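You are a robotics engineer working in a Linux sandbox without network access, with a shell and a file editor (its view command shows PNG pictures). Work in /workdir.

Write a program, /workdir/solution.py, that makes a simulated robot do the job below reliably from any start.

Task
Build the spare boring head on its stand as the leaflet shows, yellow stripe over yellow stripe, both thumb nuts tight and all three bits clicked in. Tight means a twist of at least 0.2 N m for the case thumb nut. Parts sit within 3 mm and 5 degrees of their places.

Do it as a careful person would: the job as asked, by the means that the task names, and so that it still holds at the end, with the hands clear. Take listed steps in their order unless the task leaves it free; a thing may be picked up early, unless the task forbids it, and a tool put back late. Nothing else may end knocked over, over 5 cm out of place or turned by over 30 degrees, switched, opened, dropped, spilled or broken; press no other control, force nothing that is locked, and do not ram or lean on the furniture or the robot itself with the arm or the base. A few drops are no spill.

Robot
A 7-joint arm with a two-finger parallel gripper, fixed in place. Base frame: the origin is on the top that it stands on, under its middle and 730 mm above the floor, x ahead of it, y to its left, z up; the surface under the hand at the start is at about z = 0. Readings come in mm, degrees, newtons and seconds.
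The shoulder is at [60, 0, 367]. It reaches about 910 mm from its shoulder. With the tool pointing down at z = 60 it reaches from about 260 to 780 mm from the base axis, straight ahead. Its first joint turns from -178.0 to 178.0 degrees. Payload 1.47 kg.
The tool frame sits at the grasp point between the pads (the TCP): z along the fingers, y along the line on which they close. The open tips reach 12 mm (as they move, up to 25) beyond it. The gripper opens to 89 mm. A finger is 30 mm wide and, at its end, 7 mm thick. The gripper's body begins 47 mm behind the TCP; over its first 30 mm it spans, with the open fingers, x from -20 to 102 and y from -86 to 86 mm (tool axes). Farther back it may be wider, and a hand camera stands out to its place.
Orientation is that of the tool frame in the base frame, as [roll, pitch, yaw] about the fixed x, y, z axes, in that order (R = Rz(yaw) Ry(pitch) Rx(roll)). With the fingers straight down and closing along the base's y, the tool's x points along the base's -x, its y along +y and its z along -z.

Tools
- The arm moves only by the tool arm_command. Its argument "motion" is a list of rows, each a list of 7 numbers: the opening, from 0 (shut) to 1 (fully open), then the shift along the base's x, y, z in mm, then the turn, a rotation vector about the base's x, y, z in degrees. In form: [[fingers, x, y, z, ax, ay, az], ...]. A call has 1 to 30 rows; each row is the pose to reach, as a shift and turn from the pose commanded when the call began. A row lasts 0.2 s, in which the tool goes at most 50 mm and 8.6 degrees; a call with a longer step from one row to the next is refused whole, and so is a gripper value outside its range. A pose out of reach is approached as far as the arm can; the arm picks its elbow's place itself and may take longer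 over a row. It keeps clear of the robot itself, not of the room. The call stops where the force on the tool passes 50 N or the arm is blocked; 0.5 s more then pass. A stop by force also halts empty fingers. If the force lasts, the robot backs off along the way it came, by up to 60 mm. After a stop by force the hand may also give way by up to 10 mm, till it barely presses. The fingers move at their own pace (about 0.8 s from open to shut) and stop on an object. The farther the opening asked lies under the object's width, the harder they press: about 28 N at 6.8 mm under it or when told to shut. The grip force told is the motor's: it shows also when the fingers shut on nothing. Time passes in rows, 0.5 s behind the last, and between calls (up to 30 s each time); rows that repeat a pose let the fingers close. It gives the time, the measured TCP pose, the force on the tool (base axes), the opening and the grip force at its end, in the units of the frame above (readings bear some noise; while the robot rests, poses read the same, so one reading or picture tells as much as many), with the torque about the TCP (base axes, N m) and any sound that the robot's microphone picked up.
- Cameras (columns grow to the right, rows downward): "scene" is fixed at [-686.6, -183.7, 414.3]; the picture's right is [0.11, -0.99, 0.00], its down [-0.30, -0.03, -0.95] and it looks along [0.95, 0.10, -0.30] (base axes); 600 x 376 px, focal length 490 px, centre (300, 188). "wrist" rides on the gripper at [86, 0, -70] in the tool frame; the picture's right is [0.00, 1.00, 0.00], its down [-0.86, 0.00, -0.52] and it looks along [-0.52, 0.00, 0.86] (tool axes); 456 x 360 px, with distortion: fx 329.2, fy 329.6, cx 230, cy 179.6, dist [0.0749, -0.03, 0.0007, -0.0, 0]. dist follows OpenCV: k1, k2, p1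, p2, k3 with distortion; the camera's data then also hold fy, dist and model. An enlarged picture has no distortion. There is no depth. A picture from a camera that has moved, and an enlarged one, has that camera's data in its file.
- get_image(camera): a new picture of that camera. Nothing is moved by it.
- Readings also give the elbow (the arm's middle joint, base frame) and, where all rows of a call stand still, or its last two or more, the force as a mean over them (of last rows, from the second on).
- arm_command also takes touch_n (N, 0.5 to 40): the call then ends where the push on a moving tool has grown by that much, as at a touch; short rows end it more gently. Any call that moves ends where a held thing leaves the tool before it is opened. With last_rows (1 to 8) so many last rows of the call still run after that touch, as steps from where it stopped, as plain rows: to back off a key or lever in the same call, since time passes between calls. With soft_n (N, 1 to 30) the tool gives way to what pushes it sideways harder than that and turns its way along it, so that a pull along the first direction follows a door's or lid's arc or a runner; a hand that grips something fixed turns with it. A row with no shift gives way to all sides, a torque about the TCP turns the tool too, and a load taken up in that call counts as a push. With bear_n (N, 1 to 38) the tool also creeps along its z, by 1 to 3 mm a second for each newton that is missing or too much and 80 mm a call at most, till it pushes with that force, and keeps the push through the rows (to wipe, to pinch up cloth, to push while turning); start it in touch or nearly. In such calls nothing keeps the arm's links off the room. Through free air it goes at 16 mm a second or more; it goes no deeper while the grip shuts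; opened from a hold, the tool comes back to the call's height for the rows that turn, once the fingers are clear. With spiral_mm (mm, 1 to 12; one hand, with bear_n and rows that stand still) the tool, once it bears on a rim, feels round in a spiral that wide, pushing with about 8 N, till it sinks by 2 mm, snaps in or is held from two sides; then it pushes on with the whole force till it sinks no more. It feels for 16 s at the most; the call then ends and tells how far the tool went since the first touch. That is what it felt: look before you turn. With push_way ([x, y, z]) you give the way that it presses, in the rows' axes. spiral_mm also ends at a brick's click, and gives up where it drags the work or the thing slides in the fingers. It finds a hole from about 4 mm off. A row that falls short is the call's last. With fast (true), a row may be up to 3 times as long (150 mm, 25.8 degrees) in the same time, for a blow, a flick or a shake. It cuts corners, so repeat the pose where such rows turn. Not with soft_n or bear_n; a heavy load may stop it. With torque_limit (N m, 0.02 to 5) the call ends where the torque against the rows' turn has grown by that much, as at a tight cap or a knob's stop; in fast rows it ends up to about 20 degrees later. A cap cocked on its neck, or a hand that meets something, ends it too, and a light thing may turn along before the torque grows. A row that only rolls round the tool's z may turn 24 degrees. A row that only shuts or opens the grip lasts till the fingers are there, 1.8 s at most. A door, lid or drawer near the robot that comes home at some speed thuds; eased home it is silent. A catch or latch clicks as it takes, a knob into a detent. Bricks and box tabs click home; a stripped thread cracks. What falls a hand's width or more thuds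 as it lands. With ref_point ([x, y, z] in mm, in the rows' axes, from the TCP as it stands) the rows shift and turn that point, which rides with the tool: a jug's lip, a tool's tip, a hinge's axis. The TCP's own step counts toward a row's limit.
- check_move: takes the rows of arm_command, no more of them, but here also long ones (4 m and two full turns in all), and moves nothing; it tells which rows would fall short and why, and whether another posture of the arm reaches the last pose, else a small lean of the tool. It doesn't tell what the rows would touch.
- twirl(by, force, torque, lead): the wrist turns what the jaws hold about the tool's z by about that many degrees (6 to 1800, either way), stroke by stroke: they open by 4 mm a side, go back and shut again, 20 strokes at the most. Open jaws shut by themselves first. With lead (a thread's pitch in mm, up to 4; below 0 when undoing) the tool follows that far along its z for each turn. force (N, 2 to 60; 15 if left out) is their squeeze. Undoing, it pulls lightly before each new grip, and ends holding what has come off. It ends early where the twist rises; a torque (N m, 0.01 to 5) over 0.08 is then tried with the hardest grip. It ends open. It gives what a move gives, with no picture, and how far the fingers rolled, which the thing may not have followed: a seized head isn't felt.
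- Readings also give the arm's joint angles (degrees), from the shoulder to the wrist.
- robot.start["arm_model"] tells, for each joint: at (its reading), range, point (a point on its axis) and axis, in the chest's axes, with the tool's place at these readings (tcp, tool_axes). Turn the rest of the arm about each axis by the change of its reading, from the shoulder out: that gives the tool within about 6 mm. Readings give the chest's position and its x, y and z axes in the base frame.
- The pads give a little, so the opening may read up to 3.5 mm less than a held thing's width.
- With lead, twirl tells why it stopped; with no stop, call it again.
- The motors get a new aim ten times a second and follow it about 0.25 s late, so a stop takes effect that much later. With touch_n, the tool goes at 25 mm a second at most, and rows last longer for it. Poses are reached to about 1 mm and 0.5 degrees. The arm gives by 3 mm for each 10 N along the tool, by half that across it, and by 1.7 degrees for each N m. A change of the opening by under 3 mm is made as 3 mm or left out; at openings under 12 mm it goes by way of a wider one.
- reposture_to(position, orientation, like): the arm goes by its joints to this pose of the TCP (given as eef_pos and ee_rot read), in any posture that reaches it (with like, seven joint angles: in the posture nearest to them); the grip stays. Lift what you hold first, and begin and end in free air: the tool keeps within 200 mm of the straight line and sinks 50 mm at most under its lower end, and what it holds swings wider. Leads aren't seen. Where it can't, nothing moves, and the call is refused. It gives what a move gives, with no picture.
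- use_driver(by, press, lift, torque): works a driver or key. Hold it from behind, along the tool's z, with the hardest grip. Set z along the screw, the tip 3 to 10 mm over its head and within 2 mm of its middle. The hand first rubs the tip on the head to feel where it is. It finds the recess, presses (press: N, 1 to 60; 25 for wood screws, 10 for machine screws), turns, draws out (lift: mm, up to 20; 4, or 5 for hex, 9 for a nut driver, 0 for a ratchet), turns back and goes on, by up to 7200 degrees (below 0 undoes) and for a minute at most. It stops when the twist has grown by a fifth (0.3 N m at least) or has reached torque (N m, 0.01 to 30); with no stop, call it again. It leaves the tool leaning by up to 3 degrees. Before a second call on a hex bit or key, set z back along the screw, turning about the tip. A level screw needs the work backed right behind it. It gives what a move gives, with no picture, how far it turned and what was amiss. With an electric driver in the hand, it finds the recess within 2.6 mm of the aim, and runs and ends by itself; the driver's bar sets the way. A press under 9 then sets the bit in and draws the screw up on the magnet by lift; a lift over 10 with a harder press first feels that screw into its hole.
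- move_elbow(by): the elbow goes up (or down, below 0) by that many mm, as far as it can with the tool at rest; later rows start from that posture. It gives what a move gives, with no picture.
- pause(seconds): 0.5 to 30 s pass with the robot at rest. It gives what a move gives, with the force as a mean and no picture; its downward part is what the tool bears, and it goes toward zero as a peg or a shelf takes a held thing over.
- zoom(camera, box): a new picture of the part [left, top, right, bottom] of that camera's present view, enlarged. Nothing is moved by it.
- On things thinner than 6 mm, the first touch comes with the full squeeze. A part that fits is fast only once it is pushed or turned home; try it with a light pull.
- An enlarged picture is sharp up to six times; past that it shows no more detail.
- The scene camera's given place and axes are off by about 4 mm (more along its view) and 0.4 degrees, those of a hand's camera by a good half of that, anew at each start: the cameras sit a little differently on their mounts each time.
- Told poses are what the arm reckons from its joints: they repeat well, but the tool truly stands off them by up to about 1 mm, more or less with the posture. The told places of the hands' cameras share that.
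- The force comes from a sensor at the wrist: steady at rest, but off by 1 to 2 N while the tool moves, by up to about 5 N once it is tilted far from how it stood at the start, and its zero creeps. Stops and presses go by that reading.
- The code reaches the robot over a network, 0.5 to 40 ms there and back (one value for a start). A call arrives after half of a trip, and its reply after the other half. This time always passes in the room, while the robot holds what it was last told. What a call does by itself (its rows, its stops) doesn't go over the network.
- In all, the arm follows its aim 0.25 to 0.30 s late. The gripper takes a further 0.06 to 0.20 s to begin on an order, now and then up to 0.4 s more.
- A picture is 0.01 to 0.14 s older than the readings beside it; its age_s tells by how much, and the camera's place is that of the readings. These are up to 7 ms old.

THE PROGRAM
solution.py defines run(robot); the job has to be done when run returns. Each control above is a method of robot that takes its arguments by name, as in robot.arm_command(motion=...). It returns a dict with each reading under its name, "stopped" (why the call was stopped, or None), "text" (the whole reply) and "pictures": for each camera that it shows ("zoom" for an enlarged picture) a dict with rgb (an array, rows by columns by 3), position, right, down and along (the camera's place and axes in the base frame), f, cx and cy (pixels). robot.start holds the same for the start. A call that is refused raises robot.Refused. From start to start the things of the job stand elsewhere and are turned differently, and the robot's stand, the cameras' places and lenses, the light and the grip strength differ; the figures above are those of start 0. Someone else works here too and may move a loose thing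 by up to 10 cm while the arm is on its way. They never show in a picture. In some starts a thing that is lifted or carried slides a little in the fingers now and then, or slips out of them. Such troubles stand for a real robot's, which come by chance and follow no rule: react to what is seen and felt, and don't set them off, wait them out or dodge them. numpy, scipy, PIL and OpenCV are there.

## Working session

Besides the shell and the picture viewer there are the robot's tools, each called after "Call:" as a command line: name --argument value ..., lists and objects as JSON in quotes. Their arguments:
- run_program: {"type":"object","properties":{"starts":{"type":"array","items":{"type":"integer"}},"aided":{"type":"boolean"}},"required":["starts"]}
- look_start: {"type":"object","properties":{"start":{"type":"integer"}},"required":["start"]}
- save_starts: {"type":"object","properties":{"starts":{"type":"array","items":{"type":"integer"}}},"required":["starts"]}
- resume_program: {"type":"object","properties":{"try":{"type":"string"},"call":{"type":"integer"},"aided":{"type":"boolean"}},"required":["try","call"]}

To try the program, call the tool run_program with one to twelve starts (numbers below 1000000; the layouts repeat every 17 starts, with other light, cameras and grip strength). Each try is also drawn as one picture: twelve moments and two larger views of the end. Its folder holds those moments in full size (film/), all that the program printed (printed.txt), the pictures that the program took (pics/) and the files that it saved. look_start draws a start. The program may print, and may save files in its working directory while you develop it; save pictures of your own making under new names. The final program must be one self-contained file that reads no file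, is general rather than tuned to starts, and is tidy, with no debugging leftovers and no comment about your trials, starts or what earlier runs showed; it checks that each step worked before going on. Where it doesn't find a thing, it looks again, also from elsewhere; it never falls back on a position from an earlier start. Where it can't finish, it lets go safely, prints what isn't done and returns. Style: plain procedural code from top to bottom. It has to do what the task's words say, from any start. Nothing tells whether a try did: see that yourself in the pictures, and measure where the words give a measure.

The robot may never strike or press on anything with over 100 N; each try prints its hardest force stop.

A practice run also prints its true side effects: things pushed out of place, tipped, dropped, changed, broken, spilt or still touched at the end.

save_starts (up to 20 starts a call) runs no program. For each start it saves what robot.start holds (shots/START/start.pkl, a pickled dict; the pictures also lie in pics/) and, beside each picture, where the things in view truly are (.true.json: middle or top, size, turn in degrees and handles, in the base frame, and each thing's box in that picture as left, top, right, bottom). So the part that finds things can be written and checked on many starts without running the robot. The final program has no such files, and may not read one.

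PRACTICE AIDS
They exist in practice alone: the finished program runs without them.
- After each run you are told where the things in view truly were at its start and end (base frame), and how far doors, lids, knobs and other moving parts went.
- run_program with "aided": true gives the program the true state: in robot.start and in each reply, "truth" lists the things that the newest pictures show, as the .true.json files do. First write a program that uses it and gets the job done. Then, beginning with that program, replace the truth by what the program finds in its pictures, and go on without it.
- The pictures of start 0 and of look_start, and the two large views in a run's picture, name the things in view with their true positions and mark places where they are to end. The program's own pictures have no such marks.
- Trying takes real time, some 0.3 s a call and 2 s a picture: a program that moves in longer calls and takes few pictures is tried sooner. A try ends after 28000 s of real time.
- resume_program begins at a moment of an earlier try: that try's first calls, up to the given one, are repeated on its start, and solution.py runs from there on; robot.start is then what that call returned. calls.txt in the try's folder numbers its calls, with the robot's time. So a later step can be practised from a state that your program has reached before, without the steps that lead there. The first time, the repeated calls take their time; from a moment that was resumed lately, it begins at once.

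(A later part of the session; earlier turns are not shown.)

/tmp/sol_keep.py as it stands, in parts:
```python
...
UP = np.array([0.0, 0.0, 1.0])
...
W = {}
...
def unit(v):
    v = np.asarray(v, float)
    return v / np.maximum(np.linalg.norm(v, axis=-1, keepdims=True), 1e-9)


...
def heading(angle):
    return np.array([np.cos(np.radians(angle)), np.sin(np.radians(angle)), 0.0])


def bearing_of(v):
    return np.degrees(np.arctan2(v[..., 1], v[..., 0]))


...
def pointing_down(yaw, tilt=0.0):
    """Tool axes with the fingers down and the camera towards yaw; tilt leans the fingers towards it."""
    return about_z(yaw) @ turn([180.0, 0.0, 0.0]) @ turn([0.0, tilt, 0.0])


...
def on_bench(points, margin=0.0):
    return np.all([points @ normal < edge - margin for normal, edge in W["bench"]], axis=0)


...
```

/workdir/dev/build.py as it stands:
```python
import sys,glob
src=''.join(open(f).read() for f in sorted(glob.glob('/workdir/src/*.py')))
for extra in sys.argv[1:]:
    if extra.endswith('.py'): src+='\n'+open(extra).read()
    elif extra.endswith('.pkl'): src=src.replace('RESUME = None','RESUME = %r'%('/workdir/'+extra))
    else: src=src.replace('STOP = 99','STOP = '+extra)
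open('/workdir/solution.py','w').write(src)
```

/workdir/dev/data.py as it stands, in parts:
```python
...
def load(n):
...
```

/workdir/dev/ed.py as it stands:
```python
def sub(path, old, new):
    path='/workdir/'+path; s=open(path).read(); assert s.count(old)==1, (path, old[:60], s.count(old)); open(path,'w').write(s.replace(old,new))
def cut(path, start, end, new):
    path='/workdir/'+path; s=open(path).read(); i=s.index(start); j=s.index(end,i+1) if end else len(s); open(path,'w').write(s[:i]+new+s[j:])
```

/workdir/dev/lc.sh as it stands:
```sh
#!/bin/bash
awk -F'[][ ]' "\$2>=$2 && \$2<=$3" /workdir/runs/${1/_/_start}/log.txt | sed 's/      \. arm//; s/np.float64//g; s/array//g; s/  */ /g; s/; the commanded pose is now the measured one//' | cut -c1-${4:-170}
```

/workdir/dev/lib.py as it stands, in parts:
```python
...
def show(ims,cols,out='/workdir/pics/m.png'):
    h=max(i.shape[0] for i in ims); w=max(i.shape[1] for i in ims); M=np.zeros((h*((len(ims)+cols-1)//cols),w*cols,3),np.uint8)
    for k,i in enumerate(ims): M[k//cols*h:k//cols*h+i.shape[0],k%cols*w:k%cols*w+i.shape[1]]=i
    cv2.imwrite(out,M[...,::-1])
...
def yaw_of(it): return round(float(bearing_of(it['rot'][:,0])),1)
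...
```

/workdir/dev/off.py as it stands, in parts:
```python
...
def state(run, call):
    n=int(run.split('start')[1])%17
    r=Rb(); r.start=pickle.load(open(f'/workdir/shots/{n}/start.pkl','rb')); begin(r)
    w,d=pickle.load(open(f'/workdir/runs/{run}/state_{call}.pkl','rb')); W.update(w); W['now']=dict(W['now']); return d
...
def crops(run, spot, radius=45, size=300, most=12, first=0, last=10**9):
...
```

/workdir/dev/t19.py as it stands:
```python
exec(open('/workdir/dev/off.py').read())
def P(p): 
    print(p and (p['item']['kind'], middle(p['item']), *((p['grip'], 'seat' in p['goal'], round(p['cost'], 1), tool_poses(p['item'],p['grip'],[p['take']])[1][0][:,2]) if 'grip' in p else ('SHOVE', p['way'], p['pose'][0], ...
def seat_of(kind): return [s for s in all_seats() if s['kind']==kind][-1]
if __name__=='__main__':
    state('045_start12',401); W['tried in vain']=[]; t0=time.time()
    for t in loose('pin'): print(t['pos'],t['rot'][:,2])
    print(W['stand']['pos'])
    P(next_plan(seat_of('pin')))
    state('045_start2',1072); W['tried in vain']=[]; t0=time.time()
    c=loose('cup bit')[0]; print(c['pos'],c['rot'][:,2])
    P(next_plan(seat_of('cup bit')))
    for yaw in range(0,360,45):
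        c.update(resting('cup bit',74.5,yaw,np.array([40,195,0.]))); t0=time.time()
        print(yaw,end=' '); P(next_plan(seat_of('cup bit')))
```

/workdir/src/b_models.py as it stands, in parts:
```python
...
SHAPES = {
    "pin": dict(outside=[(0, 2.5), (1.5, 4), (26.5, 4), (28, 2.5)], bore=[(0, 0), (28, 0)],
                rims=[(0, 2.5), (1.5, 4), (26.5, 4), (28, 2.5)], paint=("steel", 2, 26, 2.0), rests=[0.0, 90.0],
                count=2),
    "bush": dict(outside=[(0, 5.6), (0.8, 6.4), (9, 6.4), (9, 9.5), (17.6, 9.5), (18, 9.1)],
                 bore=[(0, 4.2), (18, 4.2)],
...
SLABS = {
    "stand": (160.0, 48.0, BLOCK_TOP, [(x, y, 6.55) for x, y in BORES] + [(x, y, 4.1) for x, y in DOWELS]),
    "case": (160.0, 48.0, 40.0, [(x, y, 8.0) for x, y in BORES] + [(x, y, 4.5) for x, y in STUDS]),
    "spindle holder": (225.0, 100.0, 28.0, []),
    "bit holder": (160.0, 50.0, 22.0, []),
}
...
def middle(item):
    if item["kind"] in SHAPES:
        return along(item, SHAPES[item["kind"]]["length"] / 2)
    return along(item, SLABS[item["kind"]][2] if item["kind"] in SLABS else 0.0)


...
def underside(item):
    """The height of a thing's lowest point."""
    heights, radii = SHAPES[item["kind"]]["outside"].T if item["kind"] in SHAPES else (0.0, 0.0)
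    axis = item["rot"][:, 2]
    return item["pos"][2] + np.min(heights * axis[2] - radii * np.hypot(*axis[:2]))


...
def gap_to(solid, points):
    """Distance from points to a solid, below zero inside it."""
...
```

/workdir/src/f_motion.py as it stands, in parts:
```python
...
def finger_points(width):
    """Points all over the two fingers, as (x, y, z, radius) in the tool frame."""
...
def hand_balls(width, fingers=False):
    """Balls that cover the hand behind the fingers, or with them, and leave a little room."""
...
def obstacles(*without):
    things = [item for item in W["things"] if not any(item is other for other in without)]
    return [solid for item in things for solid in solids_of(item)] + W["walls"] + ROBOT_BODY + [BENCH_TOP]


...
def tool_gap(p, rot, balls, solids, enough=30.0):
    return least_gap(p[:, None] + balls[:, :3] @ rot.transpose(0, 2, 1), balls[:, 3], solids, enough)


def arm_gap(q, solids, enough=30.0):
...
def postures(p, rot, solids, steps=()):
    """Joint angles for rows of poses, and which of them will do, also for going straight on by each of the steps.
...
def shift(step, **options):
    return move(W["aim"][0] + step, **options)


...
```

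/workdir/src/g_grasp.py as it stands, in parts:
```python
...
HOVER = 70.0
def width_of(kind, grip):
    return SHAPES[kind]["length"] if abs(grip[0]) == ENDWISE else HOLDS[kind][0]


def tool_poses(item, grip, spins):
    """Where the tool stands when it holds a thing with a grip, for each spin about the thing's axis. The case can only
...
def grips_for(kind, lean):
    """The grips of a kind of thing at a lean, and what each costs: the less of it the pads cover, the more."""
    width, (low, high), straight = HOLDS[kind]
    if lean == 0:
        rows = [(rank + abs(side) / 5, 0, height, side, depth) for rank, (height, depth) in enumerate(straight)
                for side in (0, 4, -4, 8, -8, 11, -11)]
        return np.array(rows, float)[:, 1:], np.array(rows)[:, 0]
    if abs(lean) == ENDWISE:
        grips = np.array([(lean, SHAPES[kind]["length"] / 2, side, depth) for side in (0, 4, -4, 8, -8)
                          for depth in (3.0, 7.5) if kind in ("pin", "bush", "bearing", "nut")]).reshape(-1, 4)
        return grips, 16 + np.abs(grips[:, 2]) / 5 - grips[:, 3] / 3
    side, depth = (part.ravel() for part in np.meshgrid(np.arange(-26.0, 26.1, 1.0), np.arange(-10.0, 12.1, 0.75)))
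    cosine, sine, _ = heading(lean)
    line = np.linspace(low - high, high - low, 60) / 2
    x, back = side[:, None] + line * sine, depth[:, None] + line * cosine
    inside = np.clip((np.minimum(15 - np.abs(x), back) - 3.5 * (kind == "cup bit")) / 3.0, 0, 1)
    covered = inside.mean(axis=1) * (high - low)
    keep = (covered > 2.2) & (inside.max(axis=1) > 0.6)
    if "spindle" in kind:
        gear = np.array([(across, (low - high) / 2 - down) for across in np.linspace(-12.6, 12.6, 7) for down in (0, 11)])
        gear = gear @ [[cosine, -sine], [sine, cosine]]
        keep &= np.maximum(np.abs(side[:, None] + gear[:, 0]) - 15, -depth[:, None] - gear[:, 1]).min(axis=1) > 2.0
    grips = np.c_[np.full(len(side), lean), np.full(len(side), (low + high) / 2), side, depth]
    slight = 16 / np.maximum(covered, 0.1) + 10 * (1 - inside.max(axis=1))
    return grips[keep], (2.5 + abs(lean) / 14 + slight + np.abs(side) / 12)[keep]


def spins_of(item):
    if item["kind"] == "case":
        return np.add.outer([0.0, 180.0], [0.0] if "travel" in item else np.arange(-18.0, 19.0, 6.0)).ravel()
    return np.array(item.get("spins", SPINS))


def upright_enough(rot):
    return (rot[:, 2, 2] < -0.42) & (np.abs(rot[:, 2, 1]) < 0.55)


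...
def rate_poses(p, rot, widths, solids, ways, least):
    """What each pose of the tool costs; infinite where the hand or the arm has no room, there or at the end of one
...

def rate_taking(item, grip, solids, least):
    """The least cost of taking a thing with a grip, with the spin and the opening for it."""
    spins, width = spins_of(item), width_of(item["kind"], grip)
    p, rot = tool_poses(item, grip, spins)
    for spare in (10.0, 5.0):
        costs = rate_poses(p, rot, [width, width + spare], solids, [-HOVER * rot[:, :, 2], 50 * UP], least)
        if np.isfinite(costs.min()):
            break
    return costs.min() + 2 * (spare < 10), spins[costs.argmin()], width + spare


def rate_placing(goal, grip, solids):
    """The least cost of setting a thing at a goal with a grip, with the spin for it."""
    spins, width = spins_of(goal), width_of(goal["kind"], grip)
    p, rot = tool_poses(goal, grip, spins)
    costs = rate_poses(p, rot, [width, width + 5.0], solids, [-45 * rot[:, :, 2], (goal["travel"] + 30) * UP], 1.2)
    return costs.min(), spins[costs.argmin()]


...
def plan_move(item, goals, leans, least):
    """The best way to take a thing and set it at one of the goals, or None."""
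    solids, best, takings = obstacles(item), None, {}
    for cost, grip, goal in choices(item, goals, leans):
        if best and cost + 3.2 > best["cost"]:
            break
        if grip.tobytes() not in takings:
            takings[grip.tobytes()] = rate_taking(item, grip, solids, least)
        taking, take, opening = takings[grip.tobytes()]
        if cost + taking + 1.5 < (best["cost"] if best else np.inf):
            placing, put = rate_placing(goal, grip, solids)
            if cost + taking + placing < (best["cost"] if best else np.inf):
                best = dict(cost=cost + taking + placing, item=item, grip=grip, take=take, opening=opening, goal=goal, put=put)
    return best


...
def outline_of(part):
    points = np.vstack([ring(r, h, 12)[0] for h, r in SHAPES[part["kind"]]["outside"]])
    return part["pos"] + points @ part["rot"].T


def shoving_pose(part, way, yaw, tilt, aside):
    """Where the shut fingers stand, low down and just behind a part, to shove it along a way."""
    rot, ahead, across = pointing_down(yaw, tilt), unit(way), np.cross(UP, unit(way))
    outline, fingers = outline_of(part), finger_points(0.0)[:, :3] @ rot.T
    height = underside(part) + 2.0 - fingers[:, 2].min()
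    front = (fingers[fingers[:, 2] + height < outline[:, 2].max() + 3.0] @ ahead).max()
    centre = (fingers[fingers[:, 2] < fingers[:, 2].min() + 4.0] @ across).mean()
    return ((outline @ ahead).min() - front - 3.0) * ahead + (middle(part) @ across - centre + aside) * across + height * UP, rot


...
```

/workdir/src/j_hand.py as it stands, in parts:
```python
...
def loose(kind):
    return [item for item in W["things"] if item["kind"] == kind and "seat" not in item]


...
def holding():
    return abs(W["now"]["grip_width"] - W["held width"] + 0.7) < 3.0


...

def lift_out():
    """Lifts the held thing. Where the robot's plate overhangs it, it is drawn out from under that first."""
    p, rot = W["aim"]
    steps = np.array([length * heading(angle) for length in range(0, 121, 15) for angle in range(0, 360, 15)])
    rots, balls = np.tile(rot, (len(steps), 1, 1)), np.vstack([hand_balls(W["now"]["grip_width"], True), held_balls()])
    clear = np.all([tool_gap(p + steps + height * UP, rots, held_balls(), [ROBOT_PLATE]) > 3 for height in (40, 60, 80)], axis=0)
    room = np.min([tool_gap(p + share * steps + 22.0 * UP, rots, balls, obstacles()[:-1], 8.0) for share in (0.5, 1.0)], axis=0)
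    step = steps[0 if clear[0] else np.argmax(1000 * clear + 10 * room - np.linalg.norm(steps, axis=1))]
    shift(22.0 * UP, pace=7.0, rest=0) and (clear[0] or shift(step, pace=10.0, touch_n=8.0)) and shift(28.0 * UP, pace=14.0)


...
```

```bash
cd /workdir; dev/lc.sh 045_2 1072 1090 200; cat > dev/t20.py <<'E'
exec(open('/workdir/dev/t19.py').read().split("if __name__")[0])
for run,call in (('045_start2',1072),):
    state(run,call); W['tried in vain']=[]; t0=time.time()
    part=loose('cup bit')[0]; solids=obstacles(part)
    for lean in (-10,-15,-20,-25,-30,-35,-45,15,20,25,30):
      for side in (0,4,8,12,-4,-8,-12):
        grip=np.array([lean,49.5,side,6.0])
        sp=np.arange(0,360,7.5); p,rot=tool_poses(part,grip,sp); ok=upright_enough(rot)
        best=None
        for s,pp,r in zip(sp[ok],p[ok],rot[ok]):
            g=[tool_gap(pp[None],r[None],hand_balls(40),[so],15)[0] for so in solids]
            f=tool_gap(pp[None],r[None],finger_points(40),solids,8)[0]
            q,good=postures(pp,r,[]); ag=[arm_gap(q,[so])[0] for so in solids]
            sc=min(min(g),min(ag),f)-100*(not good[0])
            if best is None or sc>best[0]: best=(round(sc,1),s,round(min(g),1),solids[np.argmin(g)]['centre'].round(),round(min(ag),1),solids[np.argmin(ag)]['centre'].round(),round(f,1),q[0].round())
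        if best and best[0]>-9: print(lean,side,*best)
E
python3 dev/t20.py
```

```text
[1072 1499s] [394.0, 142.7, 182.0] F [-0.1 0.1 -0.4] Mz 0.01 w 15.5
[1072 1501s] click_in True
[1072 1501s] FILLED drill
[1072 1501s] STATE 16 cup bit real 1653
[1072 1501s] plan ('cup bit', ([ 26.4, 236.1, 12.3]), 75, ([-15. , 49.5, -12. , 4.2]), True, (21.1))
[1073 1501s] [394.0, 142.8, 181.8] F [ 0.2 0.2 -0.3] Mz 0.02 w 39.7
[1074 1504s] . rep [393.7, 142.7, 245.9] F [ 0.1 0. -0.3] Mz 0.03 w 39.7 q [ 19 -1 0 131 8 67 21] dq 0
[1075 1505s] . rep [102.9, 291.2, 69.2] F [-2.3 -0.8 -3.6] Mz 0.17 w 39.7 q [ 66 43 -4 116 28 82 -139] dq 2
[1076 1509s] look (0.61, ([-0.5, -1. , -1.7]), 'true-est [1.2 1.9 1.3] tilt 75 vs 74.8')
[1077 1509s] [103.1, 291.3, 68.4] F [-2.5 -1.5 -3.3] Mz 0.1 w 39.7
[1078 1510s] {'touch_n': 6.0} [53.4, 257.8, 35.8] F [ 0.4 0.4 -0.1] Mz 0.12 w 39.7
[1079 1514s] {'touch_n': 3.0} [51.5, 256.2, 35.0] F [ 0.2 0.3 -0.1] Mz 0.12 w 39.7
[1080 1516s] [51.6, 256.4, 34.2] F [0.2 0.2 1.4] Mz 0.1 w 34.9
[1081 1517s] [51.4, 256.2, 56.3] F [ 0.3 0.5 -0.5] Mz 0.14 w 0.0 stopped in row 4: the held thing left the tool
[1082 1519s] [51.0, 257.7, 56.1] F [-1.1 3.2 -0.6] Mz 0.13 w 88.8
[1083 1521s] . rep [50.6, 258.0, 169.8] F [0.1 0.3 0. ] Mz 0.13 w 88.8 q [ 66 21 0 132 28 85 -133] dq 2
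[1084 1522s] . rep [30.5, 251.9, 142.0] F [1.3 0.1 1.8] Mz 0.05 w 88.8 q [ 86 -3 6 154 8 50 -170] dq 6
[1086 1523s] . rep [81.4, 329.6, 450.0] F [2.7 1.2 3.6] Mz -0.02 w 88.8 q [ 87 -29 -1 124 0 85 -169] dq 1
[1087 1525s] . rep [43.3, 298.9, 125.6] F [1.8 0.7 2.6] Mz 0.01 w 88.8 q [ 85 3 6 151 6 41 11] dq 6
[1088 1529s] inspect True
[1089 1529s] [43.3, 299.0, 125.7] F [1.8 0.7 2.6] Mz 0.01 w 88.8
[1090 1531s] . rep [59.8, 429.6, 324.0] F [2. 1.6 4. ] Mz -0.03 w 88.8 q [ 82 -7 8 126 1 62 -1] dq 8
-10 0 -1.5 172.5 3.1 [ 5. 35. 85.] 30.0 [399. 142.   5.] -1.5 [  62.   47.    0.  125.   34.   71. -167.]
-10 4 -5.1 172.5 5.3 [ 5. 35. 85.] 30.0 [399. 142.   5.] -5.1 [  62.   48.    0.  124.   34.   71. -167.]
-10 8 -8.6 172.5 2.8 [   0.    0. -500.] 30.0 [399. 142.   5.] -8.6 [  62.   49.    0.  124.   33.   71. -167.]
-10 -4 1.3 172.5 1.3 [ 5. 35. 85.] 30.0 [399. 142.   5.] 2.1 [  62.   46.    0.  126.   34.   71. -167.]
-10 -8 2.5 195.0 6.6 [ 5. 35. 85.] 30.0 [399. 142.   5.] 2.5 [ 60.  45.   0. 128.  36.  70. 169.]
-10 -12 2.9 195.0 2.9 [ 5. 35. 85.] 30.0 [399. 142.   5.] 6.0 [ 60.  44.   0. 129.  36.  70. 169.]
-15 0 -1.3 172.5 0.2 [ 5. 35. 85.] 30.0 [399. 142.   5.] -1.3 [  64.   43.    0.  129.   34.   66. -166.]
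-15 4 -4.7 172.5 1.9 [ 5. 35. 85.] 30.0 [399. 142.   5.] -4.7 [  64.   44.    0.  128.   34.   66. -166.]
-15 8 -8.1 172.5 3.9 [ 5. 35. 85.] 30.0 [399. 142.   5.] -8.1 [  63.   45.    0.  128.   34.   66. -167.]
-15 -4 -0.9 195.0 4.2 [ 5. 35. 85.] 30.0 [399. 142.   5.] -0.9 [ 61.  42.   0. 132.  39.  65. 168.]
-15 -8 0.5 195.0 0.5 [ 5. 35. 85.] 30.0 [399. 142.   5.] 2.4 [ 61.  41.   0. 133.  39.  65. 168.]
-15 -12 1.9 202.5 1.9 [ 5. 35. 85.] 30.0 [399. 142.   5.] 2.7 [ 60.  41.   0. 134.  40.  65. 159.]
-20 0 -1.6 172.5 -1.6 [ 5. 35. 85.] 30.0 [399. 142.   5.] -1.0 [  66.   39.    0.  133.   35.   61. -165.]
-20 4 -4.2 172.5 -0.6 [ 5. 35. 85.] 30.0 [399. 142.   5.] -4.2 [  66.   40.    0.  132.   35.   61. -166.]
-20 8 -7.5 172.5 0.8 [ 5. 35. 85.] 30.0 [399. 142.   5.] -7.5 [  65.   41.    0.  132.   34.   61. -166.]
-20 -4 -1.8 195.0 -1.8 [ 5. 35. 85.] 30.0 [399. 142.   5.] -0.8 [ 62.  38.   0. 137.  41.  59. 167.]
-20 -8 -0.6 202.5 -0.3 [ 5. 35. 85.] 30.0 [399. 142.   5.] -0.6 [ 61.  37.   0. 138.  43.  60. 158.]
-20 -12 -0.3 150.0 3.9 [ 5. 35. 85.] 30.0 [399. 142.   5.] -0.3 [  70.   41.    0.  128.   30.   67. -139.]
-25 0 -3.6 165.0 -3.6 [ 5. 35. 85.] 30.0 [399. 142.   5.] -3.5 [  69.   37.    0.  135.   33.   58. -155.]
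-25 4 -3.6 172.5 -2.1 [ 5. 35. 85.] 30.0 [399. 142.   5.] -3.6 [  68.   36.    0.  136.   35.   56. -165.]
-25 8 -6.6 172.5 -1.2 [ 5. 35. 85.] 30.0 [399. 142.   5.] -6.6 [  68.   37.    0.  135.   35.   56. -165.]
-25 -4 -3.3 157.5 -1.5 [ 5. 35. 85.] 30.0 [399. 142.   5.] -3.3 [  71.   38.    0.  133.   30.   60. -146.]
-25 -8 -1.3 157.5 -1.3 [ 5. 35. 85.] 30.0 [399. 142.   5.] -0.5 [  71.   37.    0.  133.   30.   60. -145.]
-25 -12 -0.5 150.0 4.1 [ 5. 35. 85.] 30.0 [399. 142.   5.] -0.5 [  72.   38.    0.  130.   28.   63. -137.]
-30 0 -5.0 165.0 -5.0 [ 5. 35. 85.] 30.0 [399. 142.   5.] -3.0 [  72.   33.    0.  138.   32.   53. -153.]
-30 4 -4.4 172.5 -4.4 [ 5. 35. 85.] 30.0 [399. 142.   5.] -2.8 [  70.   33.    0.  140.   36.   51. -163.]
-30 8 -5.6 172.5 -2.3 [ 5. 35. 85.] 30.0 [399. 142.   5.] -5.6 [  70.   33.    0.  139.   36.   51. -164.]
-30 12 -8.4 172.5 -1.5 [ 5. 35. 85.] 30.0 [399. 142.   5.] -8.4 [  70.   34.    0.  139.   35.   51. -164.]
-30 -4 -3.0 157.5 -1.6 [ 5. 35. 85.] 30.0 [399. 142.   5.] -3.0 [  73.   35.    0.  135.   29.   56. -143.]
-30 -8 -1.6 157.5 -1.6 [ 5. 35. 85.] 30.0 [399. 142.   5.] -0.5 [  74.   34.    0.  136.   29.   56. -143.]
-30 -12 -0.7 150.0 4.1 [ 5. 35. 85.] 30.0 [399. 142.   5.] -0.7 [  75.   36.    0.  133.   27.   60. -134.]
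-35 0 -5.0 157.5 -1.7 [ 5. 35. 85.] 30.0 [399. 142.   5.] -5.0 [  76.   32.    0.  138.   27.   52. -141.]
-35 4 -5.1 165.0 -5.1 [ 5. 35. 85.] 30.0 [399. 142.   5.] -4.8 [  74.   31.    0.  141.   31.   48. -151.]
-35 8 -4.8 172.5 -4.8 [ 5. 35. 85.] 30.0 [399. 142.   5.] -4.5 [  73.   30.    0.  143.   36.   46. -162.]
-35 12 -7.0 172.5 -2.6 [ 5. 35. 85.] 30.0 [399. 142.   5.] -7.0 [  72.   31.    0.  142.   36.   46. -162.]
-35 -4 -2.6 157.5 -1.8 [ 5. 35. 85.] 30.0 [399. 142.   5.] -2.6 [  76.   32.    0.  138.   28.   52. -141.]
-35 -8 -2.0 157.5 -2.0 [ 5. 35. 85.] 30.0 [399. 142.   5.] -0.3 [  77.   31.    0.  138.   28.   52. -140.]
-35 -12 -0.8 150.0 3.9 [ 5. 35. 85.] 30.0 [399. 142.   5.] -0.8 [  78.   34.    0.  135.   25.   56. -131.]
-45 0 -3.4 157.5 -2.4 [ 5. 35. 85.] 30.0 [399. 142.   5.] -3.4 [  81.   28.    0.  143.   23.   44. -134.]
-45 4 -5.2 157.5 -1.9 [ 5. 35. 85.] 30.0 [399. 142.   5.] -5.2 [  81.   28.    0.  142.   23.   44. -134.]
-45 8 -6.0 165.0 -6.0 [ 5. 35. 85.] 30.0 [399. 142.   5.] -4.6 [  79.   26.    0.  146.   29.   39. -145.]
-45 12 -6.5 165.0 -5.1 [ 5. 35. 85.] 30.0 [399. 142.   5.] -6.5 [  79.   27.    0.  146.   28.   39. -145.]
-45 -4 -2.9 157.5 -2.9 [ 5. 35. 85.] 30.0 [399. 142.   5.] -1.7 [  82.   27.    0.  143.   24.   44. -133.]
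-45 -8 -2.4 150.0 3.0 [ 5. 35. 85.] 30.0 [399. 142.   5.] -2.4 [  83.   30.    0.  139.   19.   50. -124.]
-45 -12 -0.8 150.0 2.9 [ 5. 35. 85.] 30.0 [399. 142.   5.] -0.8 [  84.   30.    0.  139.   20.   50. -124.]
25 12 -6.4 330.0 -6.4 [   0.    0. -500.] 30.0 [399. 142.   5.] -0.5 [ 72.  38.   0. 130.  28.  63.  43.]
30 0 -5.0 345.0 -5.0 [ 5. 35. 85.] 30.0 [399. 142.   5.] -3.0 [ 72.  33.   0. 138.  32.  53.  27.]
30 4 -3.0 337.5 -2.0 [   0.    0. -500.] 30.0 [399. 142.   5.] -3.0 [ 73.  35.   0. 135.  29.  56.  37.]
30 8 -1.6 337.5 -1.6 [ 5. 35. 85.] 30.0 [399. 142.   5.] -0.5 [ 74.  34.   0. 136.  29.  56.  37.]
30 12 -0.7 330.0 3.5 [   0.    0. -500.] 30.0 [399. 142.   5.] -0.7 [ 75.  36.   0. 133.  27.  60.  46.]
30 -4 -7.2 0.0 -7.2 [   0.    0. -500.] 30.0 [399. 142.   5.] 0.4 [ 69.  32.   0. 142.  40.  49.   6.]
```

```bash
cd /workdir; cat > /tmp/e3.py <<'E'
import sys; sys.path.insert(0,'dev')
from ed import *
cut('src/g_grasp.py','def rate_taking(','def rate_placing(','''def rate_taking(item, grip, solids, least):
    """The least cost of taking a thing with a grip, with the spin and the opening for it, and whether there is room
    to lift it straight up."""
    spins, width = spins_of(item), width_of(item["kind"], grip)
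    p, rot = tool_poses(item, grip, spins)
    for extra, spare, lifts in ((0, 10.0, True), (2, 5.0, True), (4, 7.0, False))[:2 if item.get("sunk") else 3]:
        costs = rate_poses(p, rot, [width, width + spare], solids, [-HOVER * rot[:, :, 2]] + [50 * UP] * lifts, least)
        if np.isfinite(costs.min()):
            break
    return costs.min() + extra, dict(take=spins[costs.argmin()], opening=width + spare, lifts=lifts)


''')
sub('src/g_grasp.py','''        taking, take, opening = takings[grip.tobytes()]
''','''        taking, how = takings[grip.tobytes()]
''')
sub('src/g_grasp.py','''dict(cost=cost + taking + placing, item=item, grip=grip, take=take, opening=opening, goal=goal, put=put)''','''dict(how, cost=cost + taking + placing, item=item, grip=grip, goal=goal, put=put)''')
sub('src/g_grasp.py','3.5 * (kind == "cup bit")','3.0 * (kind == "cup bit")')
sub('src/j_hand.py','''        lift_out()
        if holding():''','''        if plan["lifts"]:
            lift_out()
        else:
            shift(4.0 * UP - HOVER * rot[:, 2], pace=5.0, touch_n=10.0)
        if holding():''')
cut('src/g_grasp.py','def shoving_pose(','ZZZ','') if False else None
s=open('src/g_grasp.py').read(); s=s[:s.index('def shoving_pose(')]+'''def shoving_poses(part, way):
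    """Poses in which the shut fingers stand low down and just behind a part, to shove it along a way, with their costs."""
    outline, ahead, across = outline_of(part), unit(way), np.cross(UP, unit(way))
    poses = []
    for yaw, tilt in itertools.product(range(0, 360, 45), (0, 25, -25, 45, -45)):
        rot = pointing_down(bearing_of(way) + yaw, tilt)
        fingers = finger_points(0.0)[:, :3] @ rot.T
        height = underside(part) + 2.0 - fingers[:, 2].min()
        front = (fingers[fingers[:, 2] + height < outline[:, 2].max() + 3.0] @ ahead).max()
        face = fingers[fingers[:, 2] < fingers[:, 2].min() + 4.0] @ across
        p = ((outline @ ahead).min() - front - 3.0) * ahead + (middle(part) @ across - face.mean()) * across + height * UP
        poses += [(p + aside * across, rot, abs(tilt) / 15 + abs(aside) / 3 + yaw % 90 / 6)
                  for aside in (0, 3, -3, 6, -6, 9, -9) if abs(aside) < np.ptp(face) / 2 - 2]
    return [np.array(rows) for rows in zip(*poses)]


def plan_shove(part, seat, least):
    """A level stroke of the shut fingers that shoves a hemmed-in part towards the open, or None."""
    if seat["kind"] not in SHAPES or part.get("sunk"):
        return None
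    solids, outline = obstacles(part), outline_of(part) + 1.5 * UP
    ways = np.array([length * heading(angle) for length in (0, 40, 70, 110) for angle in range(0, 360, 15)])
    room = np.min([gap_to(solid, middle(part) + ways + height * UP) for solid in solids[:-1] for height in (0, 70)], axis=0)
    jam = np.max([-gap_to(solid, outline + share * ways[:, None]).min(axis=1) for solid in solids
                  for share in np.linspace(0.1, 1, 10)], axis=0)
    merit = np.minimum(room, 70) - 0.1 * np.linalg.norm(ways, axis=1) - 4 * np.maximum(jam, 0)
    useful = (room > room[0] + 8) & (jam < max(jam[0], 0) + 2.5) & on_bench(middle(part) + ways, 70.0)
    for way in ways[useful][np.argsort(-merit[useful])]:
        p, rot, costs = shoving_poses(part, way)
        back = -HOVER * rot[:, :, 2]
        costs = costs + rate_poses(p, rot, [0.0], solids, [back, way / 2 + 5 * UP, way + 5 * UP, way + back], least)
        if np.isfinite(costs.min()):
            return dict(item=part, pose=(p[costs.argmin()], rot[costs.argmin()]), way=way)
    return None
'''
open('src/g_grasp.py','w').write(s)
E
python3 /tmp/e3.py; python3 dev/t19.py
```

```text
[214.38 512.19   4.39] [ 0.99 -0.15  0.04]
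[258.12 398.46   0.  ]
('pin', array([228.2 , 510.03,   5.01]), 'SHOVE', array([-70.,   0.,   0.]), array([262.41, 511.47,  30.79]), array([-0.3 , -0.3 , -0.91]), array([ 0.71, -0.71,  0.  ])) 73.6
[  1.07 224.12   4.72] [0.87 0.41 0.26]
('cup bit', array([ 26.38, 236.06,  12.34]), array([-10.  ,  49.5 ,  -2.  ,   5.75]), True, np.float64(18.5), array([-0.81, -0.41, -0.42])) 2.6
0 None 33.6
45 ('cup bit', array([ 40.  , 195.  ,  12.59]), array([-10.  ,  49.5 ,  -9.  ,   7.25]), True, np.float64(20.2), array([-0.67, -0.61, -0.42])) 2.1
90 ('cup bit', array([ 40.  , 195.  ,  12.59]), array([35.  , 49.5 ,  0.  , 10.25]), True, np.float64(16.1), array([ 0.  , -0.64, -0.77])) 7.0
135 None 34.4
180 None 31.7
225 None 29.0
270 None 31.8
315 None 31.0
```

```bash
cd /workdir; python3 dev/build.py dev/w.py runs/045_start12/state_401.pkl 2
```

```text
(no output)
```

Call:
resume_program --try "045_start12" --call 401 --aided true

```text
refused: call: 1 to 396 in that try
```

Call:
resume_program --try "045_start12" --call 395 --aided true

```text
start 12: the program ran to its end; ended at 740 s after 51 calls; force stops 0; side effects: none; picture: runs/046_start12/film.png
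truly, at the start (base frame, mm): bronze bush middle [285.0, 733.0, 9.0], turned -112.0 degrees; side spindle middle [377.0, 487.0, 30.0], turned -59.0 degrees; needle bearing middle [172.0, 199.0, 6.0], turned -24.0 degrees; drive spindle middle [373.0, 695.0, 34.0], turned 84.0 degrees; needle bearing middle [193.0, 140.0, 6.0], turned 67.0 degrees; bronze bush middle [163.0, 722.0, 9.0], turned 175.0 degrees; side spindle middle [105.0, 710.0, 30.0], turned 87.0 degrees; needle bearing middle [373.0, 229.0, 6.0], turned 131.0 degrees; case thumb nut middle [409.0, 434.0, 9.0], turned -148.0 degrees; case thumb nut middle [210.0, 540.0, 9.0], turned -172.0 degrees; dowel drill middle [292.0, 241.0, 34.0], turned 176.0 degrees; hinge cup bit middle [402.0, 285.0, 12.0], turned -78.0 degrees; dowel drill middle [288.0, 187.0, 34.0], turned 176.0 degrees; bit holder middle [288.0, 187.0, 11.0], turned -94.0 degrees; leaflet middle [565.0, 338.0, 133.0], turned -85.0 degrees
truly, at the end (base frame, mm): bronze bush middle [285.0, 733.0, 9.0], turned -112.0 degrees; side spindle middle [377.0, 487.0, 30.0], turned -59.0 degrees; needle bearing middle [172.0, 199.0, 6.0], turned -24.0 degrees; bronze bush middle [281.0, 535.0, 9.0], turned -63.0 degrees; drive spindle middle [373.0, 695.0, 34.0], turned 84.0 degrees; needle bearing middle [193.0, 140.0, 6.0], turned 67.0 degrees; bronze bush middle [163.0, 722.0, 9.0], turned 175.0 degrees; side spindle middle [105.0, 710.0, 30.0], turned 87.0 degrees; needle bearing middle [373.0, 229.0, 6.0], turned 131.0 degrees; dowel pin middle [271.0, 450.0, 69.0], turned -3.0 degrees; dowel pin middle [188.0, 510.0, 4.0], turned -102.0 degrees; case thumb nut middle [409.0, 434.0, 9.0], turned -148.0 degrees; case thumb nut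 middle [210.0, 540.0, 9.0], turned -172.0 degrees; dowel drill middle [292.0, 241.0, 34.0], turned 176.0 degrees; hinge cup bit middle [402.0, 285.0, 12.0], turned -78.0 degrees; dowel drill middle [288.0, 187.0, 34.0], turned 176.0 degrees
left 1
```

```bash
cd /workdir; dev/lc.sh 046_12 0 1000 200; dev/lc.sh 045_12 386 402 200
```

```text
[401 627s] STATE 1 pin real 0
[401 627s] plan ('pin', ([228.2, 510. , 5. ]), 87, 'SHOVE', ([-70., 0., 0.]), ([262.4, 511.5, 30.8]), ([-0.3, -0.3, -0.9]))
[402 627s] [287.2, 511.0, 176.0] F [ 0.5 -0.4 0.7] Mz -0.01 w 0.0
[403 659s] . rep [283.2, 532.8, 94.3] F [ 0.6 -0.5 -0.7] Mz -0.02 w 0.0 q [65 59 -2 65 9 80 16] dq 1
[404 660s] {'touch_n': 3.0} [262.4, 511.6, 31.2] F [0.2 0.7 1. ] Mz 0.01 w 0.0 touch
[405 665s] {'touch_n': 7.0} [201.4, 511.4, 33.1] F [-0.2 0.4 2. ] Mz 0.0 w 0.0 touch
[406 669s] [222.4, 532.6, 95.6] F [0.1 0.5 0.6] Mz 0.01 w 0.0
[407 671s] [222.2, 532.6, 95.2] F [0. 0.6 0.4] Mz 0.02 w 88.9
[408 673s] . rep [199.8, 565.7, 117.6] F [-0.5 0.1 1.2] Mz 0.0 w 88.9 q [73 48 2 80 2 67 14] dq 2
[410 674s] . rep [143.3, 533.4, 131.4] F [-0.7 -0.1 1.9] Mz 0.0 w 88.9 q [ 79 29 2 112 -2 38 -53] dq 2
[411 676s] inspect True
[411 676s] look_for True
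[411 676s] plan ('pin', ([187.4, 508.4, 4.5]), 90, ([-25. , 14. , -10. , -2.5]), True, (16.5))
[412 676s] [143.6, 533.3, 131.3] F [-0.8 -0.1 1.9] Mz 0.0 w 18.5
[413 685s] . rep [106.0, 526.8, 54.5] F [-0.5 -0.2 1.5] Mz 0.01 w 18.5 q [106 64 1 79 -53 86 148] dq 1
[414 690s] look (0.73, ([2.1, 0.1, 3.2]), 'true-est [-1.5 1.5 -3.7] tilt 90 vs 76.5')
[414 690s] take False
[414 690s] plan ('pin', ([189.5, 508.5, 7.7]), 76, ([-15. , 14. , -6. , -4.8]), True, (13.3))
[415 690s] [105.9, 527.0, 54.8] F [-0.5 -0.3 1.4] Mz 0.02 w 18.5
[416 691s] . rep [107.0, 527.0, 59.9] F [-0.6 -0.2 1.6] Mz 0.0 w 18.5 q [104 61 2 82 -53 83 148] dq 0
[417 692s] look (0.79, ([ 0.1, -0. , -2.5]), 'true-est [-1.5 1.5 -1.2] tilt 90 vs 91.1')
[418 692s] [101.3, 531.6, 48.5] F [-3.2 -6.3 30.4] Mz -0.25 w 15.7
[419 695s] {'touch_n': 6.0} [101.9, 532.3, 48.7] F [ 3.2 6.4 -28.7] Mz -0.03 w 15.7 touch
[420 696s] [101.8, 532.3, 48.7] F [ 2.8 6.6 -29.3] Mz -0.07 w 18.5
[421 696s] [58.5, 542.7, 57.7] F [ 3. 6.3 -29.1] Mz -0.04 w 18.5
[422 698s] [58.7, 542.8, 57.7] F [ 3. 6.2 -29. ] Mz -0.03 w 88.9
[423 700s] . rep [213.2, 531.8, 134.1] F [ 2.9 5.9 -28.2] Mz 0.0 w 88.9 q [ 75 31 -1 108 1 40 28] dq 1
[425 703s] . rep [157.1, 565.0, 120.6] F [ 3.7 6.4 -28.9] Mz -0.03 w 88.9 q [ 82 44 2 87 -11 62 -30] dq 2
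[426 705s] inspect True
[427 705s] [156.8, 564.3, 120.8] F [ 3.1 6.3 -28.7] Mz 0.0 w 88.9
[428 713s] . rep [194.9, 501.9, 324.7] F [ 2.3 6.5 -28.1] Mz -0.02 w 88.9 q [ 76 -4 0 129 0 32 0] dq 1
[433 715s] . rep [218.0, 589.2, 325.1] F [ 2.7 6. -28.2] Mz 0.01 w 88.9 q [75 28 0 80 0 72 0] dq 0
[438 717s] . rep [171.5, 415.4, 324.8] F [ 2.7 6. -28.4] Mz 0.01 w 88.9 q [ 74 -7 1 126 0 62 160] dq 1
[443 721s] . rep [320.2, 450.4, 324.8] F [ 2.5 6.2 -28.3] Mz 0.0 w 88.9 q [ 64 10 -4 105 1 65 59] dq 4
[448 724s] [320.0, 450.3, 324.8] F [ 2.5 6.2 -28.2] Mz 0.0 w 88.9
[449 734s] . rep [196.3, 539.5, 130.2] F [ 2.7 6.6 -28.4] Mz 0.0 w 88.9 q [ 75 32 1 108 -2 40 2] dq 2
[451 736s] . rep [171.2, 478.6, 130.2] F [ 2.8 6.4 -28.4] Mz -0.01 w 88.9 q [ 73 22 4 124 -2 34 -161] dq 3
[452 740s] inspect True
[452 740s] look_for True
[452 740s] take False
[452 740s] plan None
[452 740s] FAILED pin
[452 740s] STATE end real 226
[386 600s] . rep [293.1, 445.6, 121.4] F [-0.6 0.4 0.1] Mz 0.09 w 8.0 q [ 49 37 2 102 32 64 38] dq 2
[387 604s] hold True 0.78 5 fit-nom [-0.1 0. 1.8] 0.3 NOM true-est [1.7 0.3 1.2] tilt 178 vs 0.2 NOW true-est [ 1.7 0.3 -0.6] tilt 178 vs 0.5
[388 604s] [292.9, 445.0, 111.9] F [-0.8 0.2 -0.1] Mz 0.06 w 8.0
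[389 605s] {'touch_n': 5.0} [292.9, 445.1, 92.9] F [0. 0. 0.] Mz 0.07 w 8.0
[389 606s] carry True
[390 606s] {'touch_n': 4.0} [292.4, 445.7, 89.1] F [ 0.4 1.2 -0.2] Mz 0.05 w 8.0 touch
[391 608s] [292.3, 445.7, 87.5] F [0.3 2.8 1.2] Mz 0.02 w 8.0
[392 609s] [292.2, 445.9, 86.2] F [0.6 2.8 1.1] Mz 0.0 w 8.0
[393 610s] [292.2, 446.0, 83.0] F [0.3 1.2 0.4] Mz 0.03 w 8.0
[393 612s] work_down True
[394 612s] [293.0, 444.9, 83.0] F [ 0.1 0.1 -0.2] Mz 0.07 w 13.6
[395 613s] [317.7, 441.6, 120.4] F [ 0.2 -0.3 0.1] Mz 0.03 w 13.6
[397 614s] [317.5, 441.7, 120.2] F [ 0.2 -0.3 0.1] Mz 0.03 w 88.9
[398 616s] . rep [303.7, 448.3, 189.1] F [ 0.6 -0.6 1.3] Mz 0.01 w 88.9 q [ 62 18 0 118 0 44 62] dq 1
[400 618s] . rep [287.3, 510.7, 176.8] F [ 0.4 -0.4 0.4] Mz -0.01 w 88.9 q [67 38 0 86 -2 71 -7] dq 0
[401 620s] height 0.3 0.48 SEAT true-est [-0.4 1.6 -0. ] tilt 180 vs 0.0
[401 620s] FILLED pin
[401 620s] STATE 1 pin real 805
[401 620s] plan None
[401 620s] FAILED pin
[402 620s] . rep [287.0, 510.5, 280.1] F [ 0.4 -0.6 1. ] Mz 0.0 w 88.9 q [ 65 19 2 100 0 61 -9] dq 2
[402 651s] END
```

```bash
cd /workdir; ls runs/046_start12/*.pkl; cat > dev/t20.py <<'E'
exec(open('/workdir/dev/t19.py').read().split("if __name__")[0])
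state('046_start12',452)
for t in W['things']:
    if np.linalg.norm(middle(t)-[190,510,0])<130: print(t['kind'],middle(t),t['rot'][:,2],t.get('match'),t.get('sunk'),'seat' in t)
show(crops('046_start12',[188,510,4],50,330,8),4)
E
python3 dev/t20.py
```

```text
runs/046_start12/state_401.pkl
runs/046_start12/state_452.pkl
bush [281.63 532.37   8.89] [0. 0. 1.] 0.7061595773121648 False False
nut [210.56 537.75   9.  ] [0. 0. 1.] 0.6732065696306524 False False
pin [270.41 448.39  58.  ] [0. 0. 1.] None None True
spindle holder [119.91 512.42  28.  ] [0. 0. 1.] 0.7689641850136818 None False
pin [187.91 508.34   3.57] [ 0.98 -0.21 -0.04] 0.4680561726149081 False False
```

View /workdir/pics/m.png

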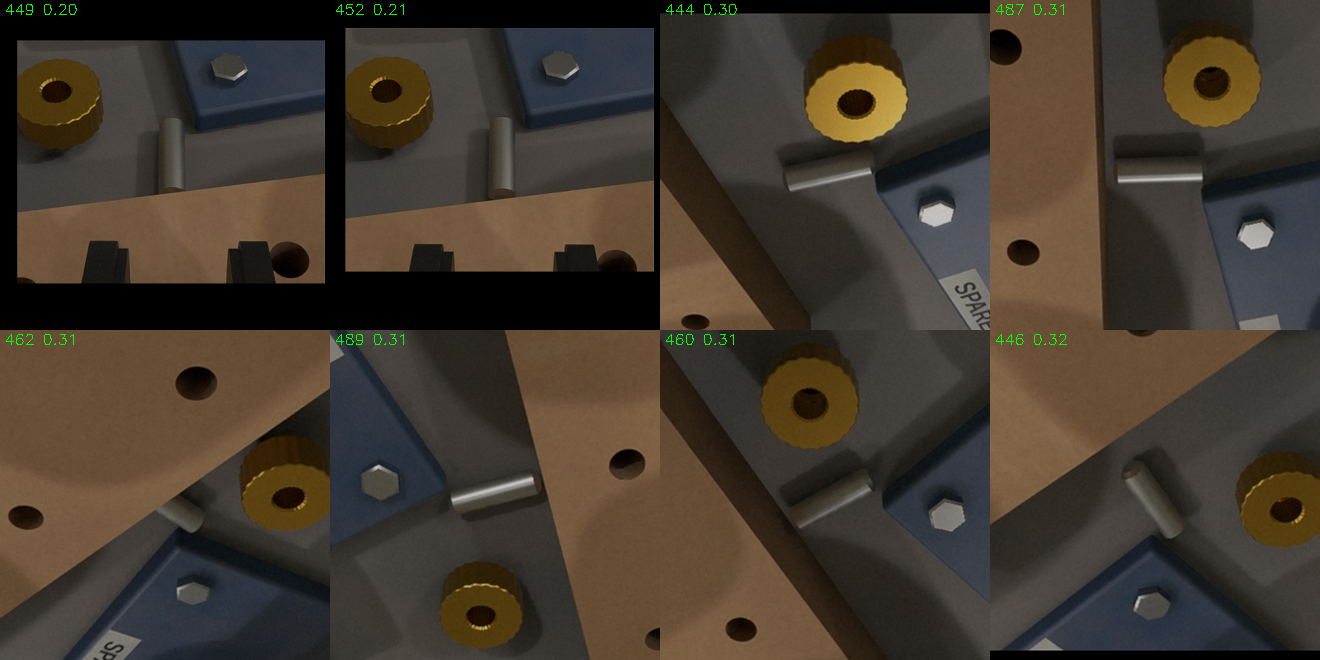

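```bash
cd /workdir; cat > dev/t20.py <<'E'
exec(open('/workdir/dev/t19.py').read().split("if __name__")[0])
for run,call in (('045_start12',222),('046_start12',401),('046_start12',452)):
    state(run,call)
    for t in W['things']:
        if t['kind'] in SLABS: print(call,t['kind'],middle(t),yaw_of(t),t.get('match'))
for f in glob.glob('shots/12/pics/*.true.json'):
    for t in json.load(open(f)):
        if isinstance(t,dict) and ('holder' in t['name'] or 'stand' in t['name']): print(t)
E
python3 dev/t20.py; ls shots/12/pics; grep -o "spindle holder[^;]*;" runs/0*_start12/*.txt | head
```

```text
222 stand [258.12 398.46  56.  ] 89.7 0.7729079421509676
222 spindle holder [109.37 552.32  28.  ] 83.4 0.6649426080509874
222 bit holder [288.36 186.01  22.  ] 85.8 0.6641450338468172
222 case [ 59.71 262.29  40.  ] 86.2 0.6089027075366162
401 stand [258.12 398.46  56.  ] 89.7 0.7729079421509676
401 case [ 59.71 262.29  40.  ] 86.2 0.6089027075366162
401 spindle holder [260.9   93.64  28.  ] 85.5 0.46175057397062697
401 bit holder [303.57 185.4   22.  ] 85.4 0.6611198330355625
452 stand [258.12 398.46  56.  ] 89.7 0.7729079421509676
452 spindle holder [119.91 512.42  28.  ] 74.5 0.7689641850136818
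452 bit holder [286.36 183.1   22.  ] 85.7 0.8221631617692486
452 case [ 57.8  261.23  40.  ] 86.3 0.8404770228096089
000_scene.json
000_scene.png
000_scene.true.json
000_wrist.json
000_wrist.png
000_wrist.true.json
```

View /workdir/runs/046_start12/film.png

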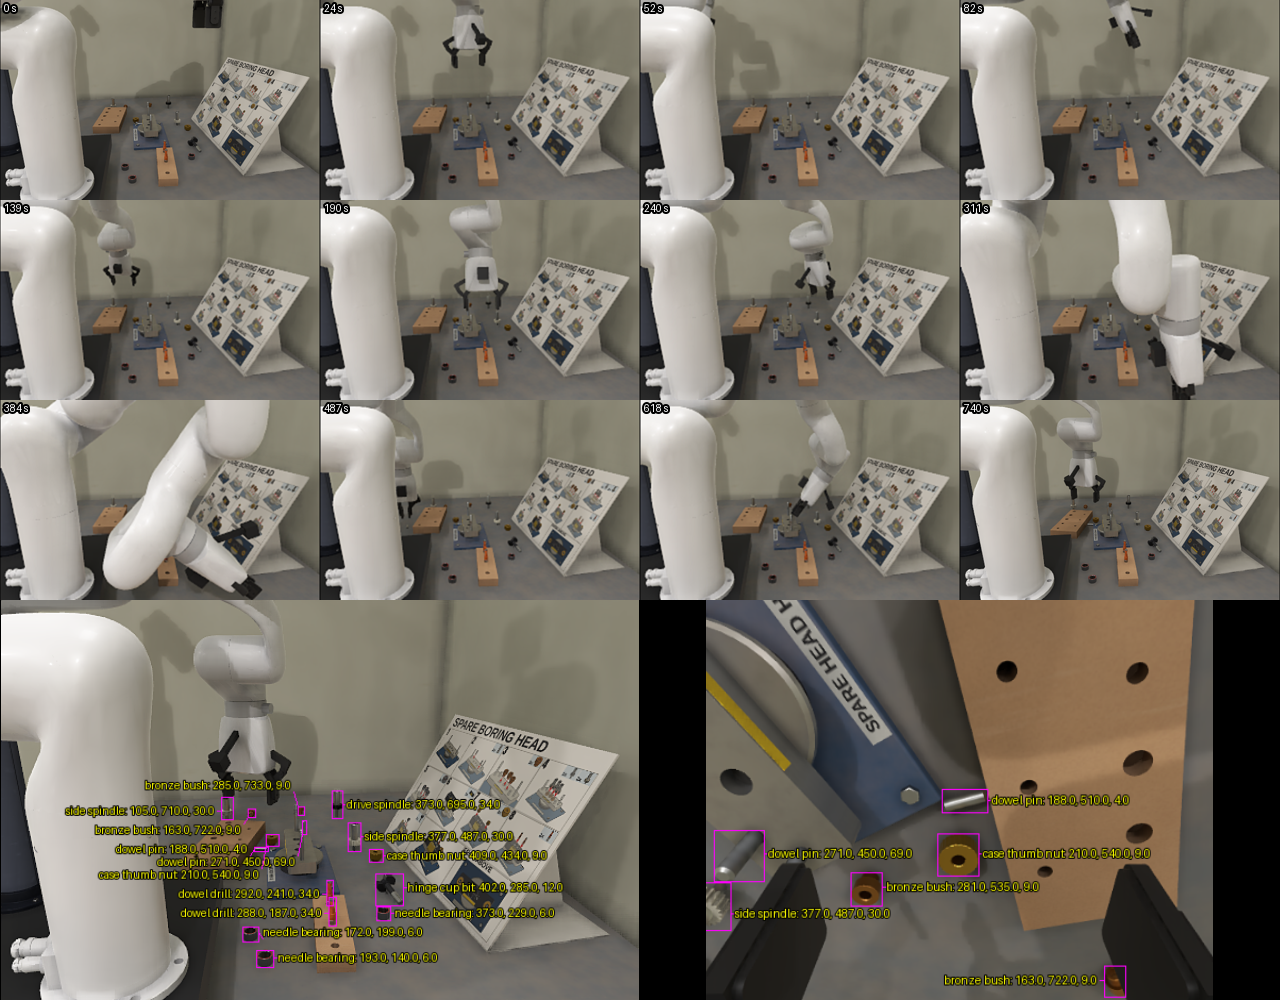

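```bash
cd /workdir; cat > dev/t20.py <<'E'
exec(open('/workdir/dev/t19.py').read().split("if __name__")[0])
show(crops('045_start12',[270.4,448.4,60],35,300,3,first=430)+crops('046_start12',[270.4,448.4,60],35,300,5),4)
E
python3 dev/t20.py; cat src/d_vision.py | sed -n '/^def match/,/^def search/p'; ls runs/046_start12/pics | head -4
```

```text
def match(item, views):
    """The share of a thing's edges that the views show where they should be."""
    hits = [hit for view in views for hit in edge_hits(item, view)[2].tolist()]
    return sum(hits) / max(len(hits), 25)


def edge_maps(view):
    """How clearly each pixel shows an edge that runs in each of eight directions, in percent above the clutter."""
    if "edges" not in view:
        soft = softened(view)
        level = 8 * (np.linalg.norm(soft, axis=-1, keepdims=True) + 60)
        gx, gy = cv2.Sobel(soft, -1, 1, 0) / level, cv2.Sobel(soft, -1, 0, 1) / level
        xx, xy, yy = (gx * gx).sum(-1), (gx * gy).sum(-1), (gy * gy).sum(-1)
        maps = []
        for c, s, _ in (heading(22.5 * k).tolist() for k in range(8)):
            energy = np.maximum(3 * (xx * s * s - 2 * xy * c * s + yy * c * c) - 2 * (xx + yy), 0)
            clear = energy / (energy + 0.014 ** 2)
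            maps.append((100 * (clear - 0.6 * cv2.blur(clear, (17, 17))) * view["open"]).astype(np.int8))
        view["edges"] = np.array(maps)
    return view["edges"]


@functools.lru_cache(maxsize=None)
def level_grid(radius, step):
    line = np.arange(-(radius // step), radius // step + 1) * step
    return np.stack(np.meshgrid(line, line, [0.0]), -1).reshape(-1, 3)


@functools.lru_cache(maxsize=None)
def sketch(kind, slant):
    return edges_of(thing(kind, [0, 0, 0], np.eye(3)), turn([0.0, slant, 0.0]) @ [0.0, 0.0, 450.0], 1.5, True)


def search(item, views, radius):
435_zoom.json
435_zoom.png
444_zoom.json
444_zoom.png
```

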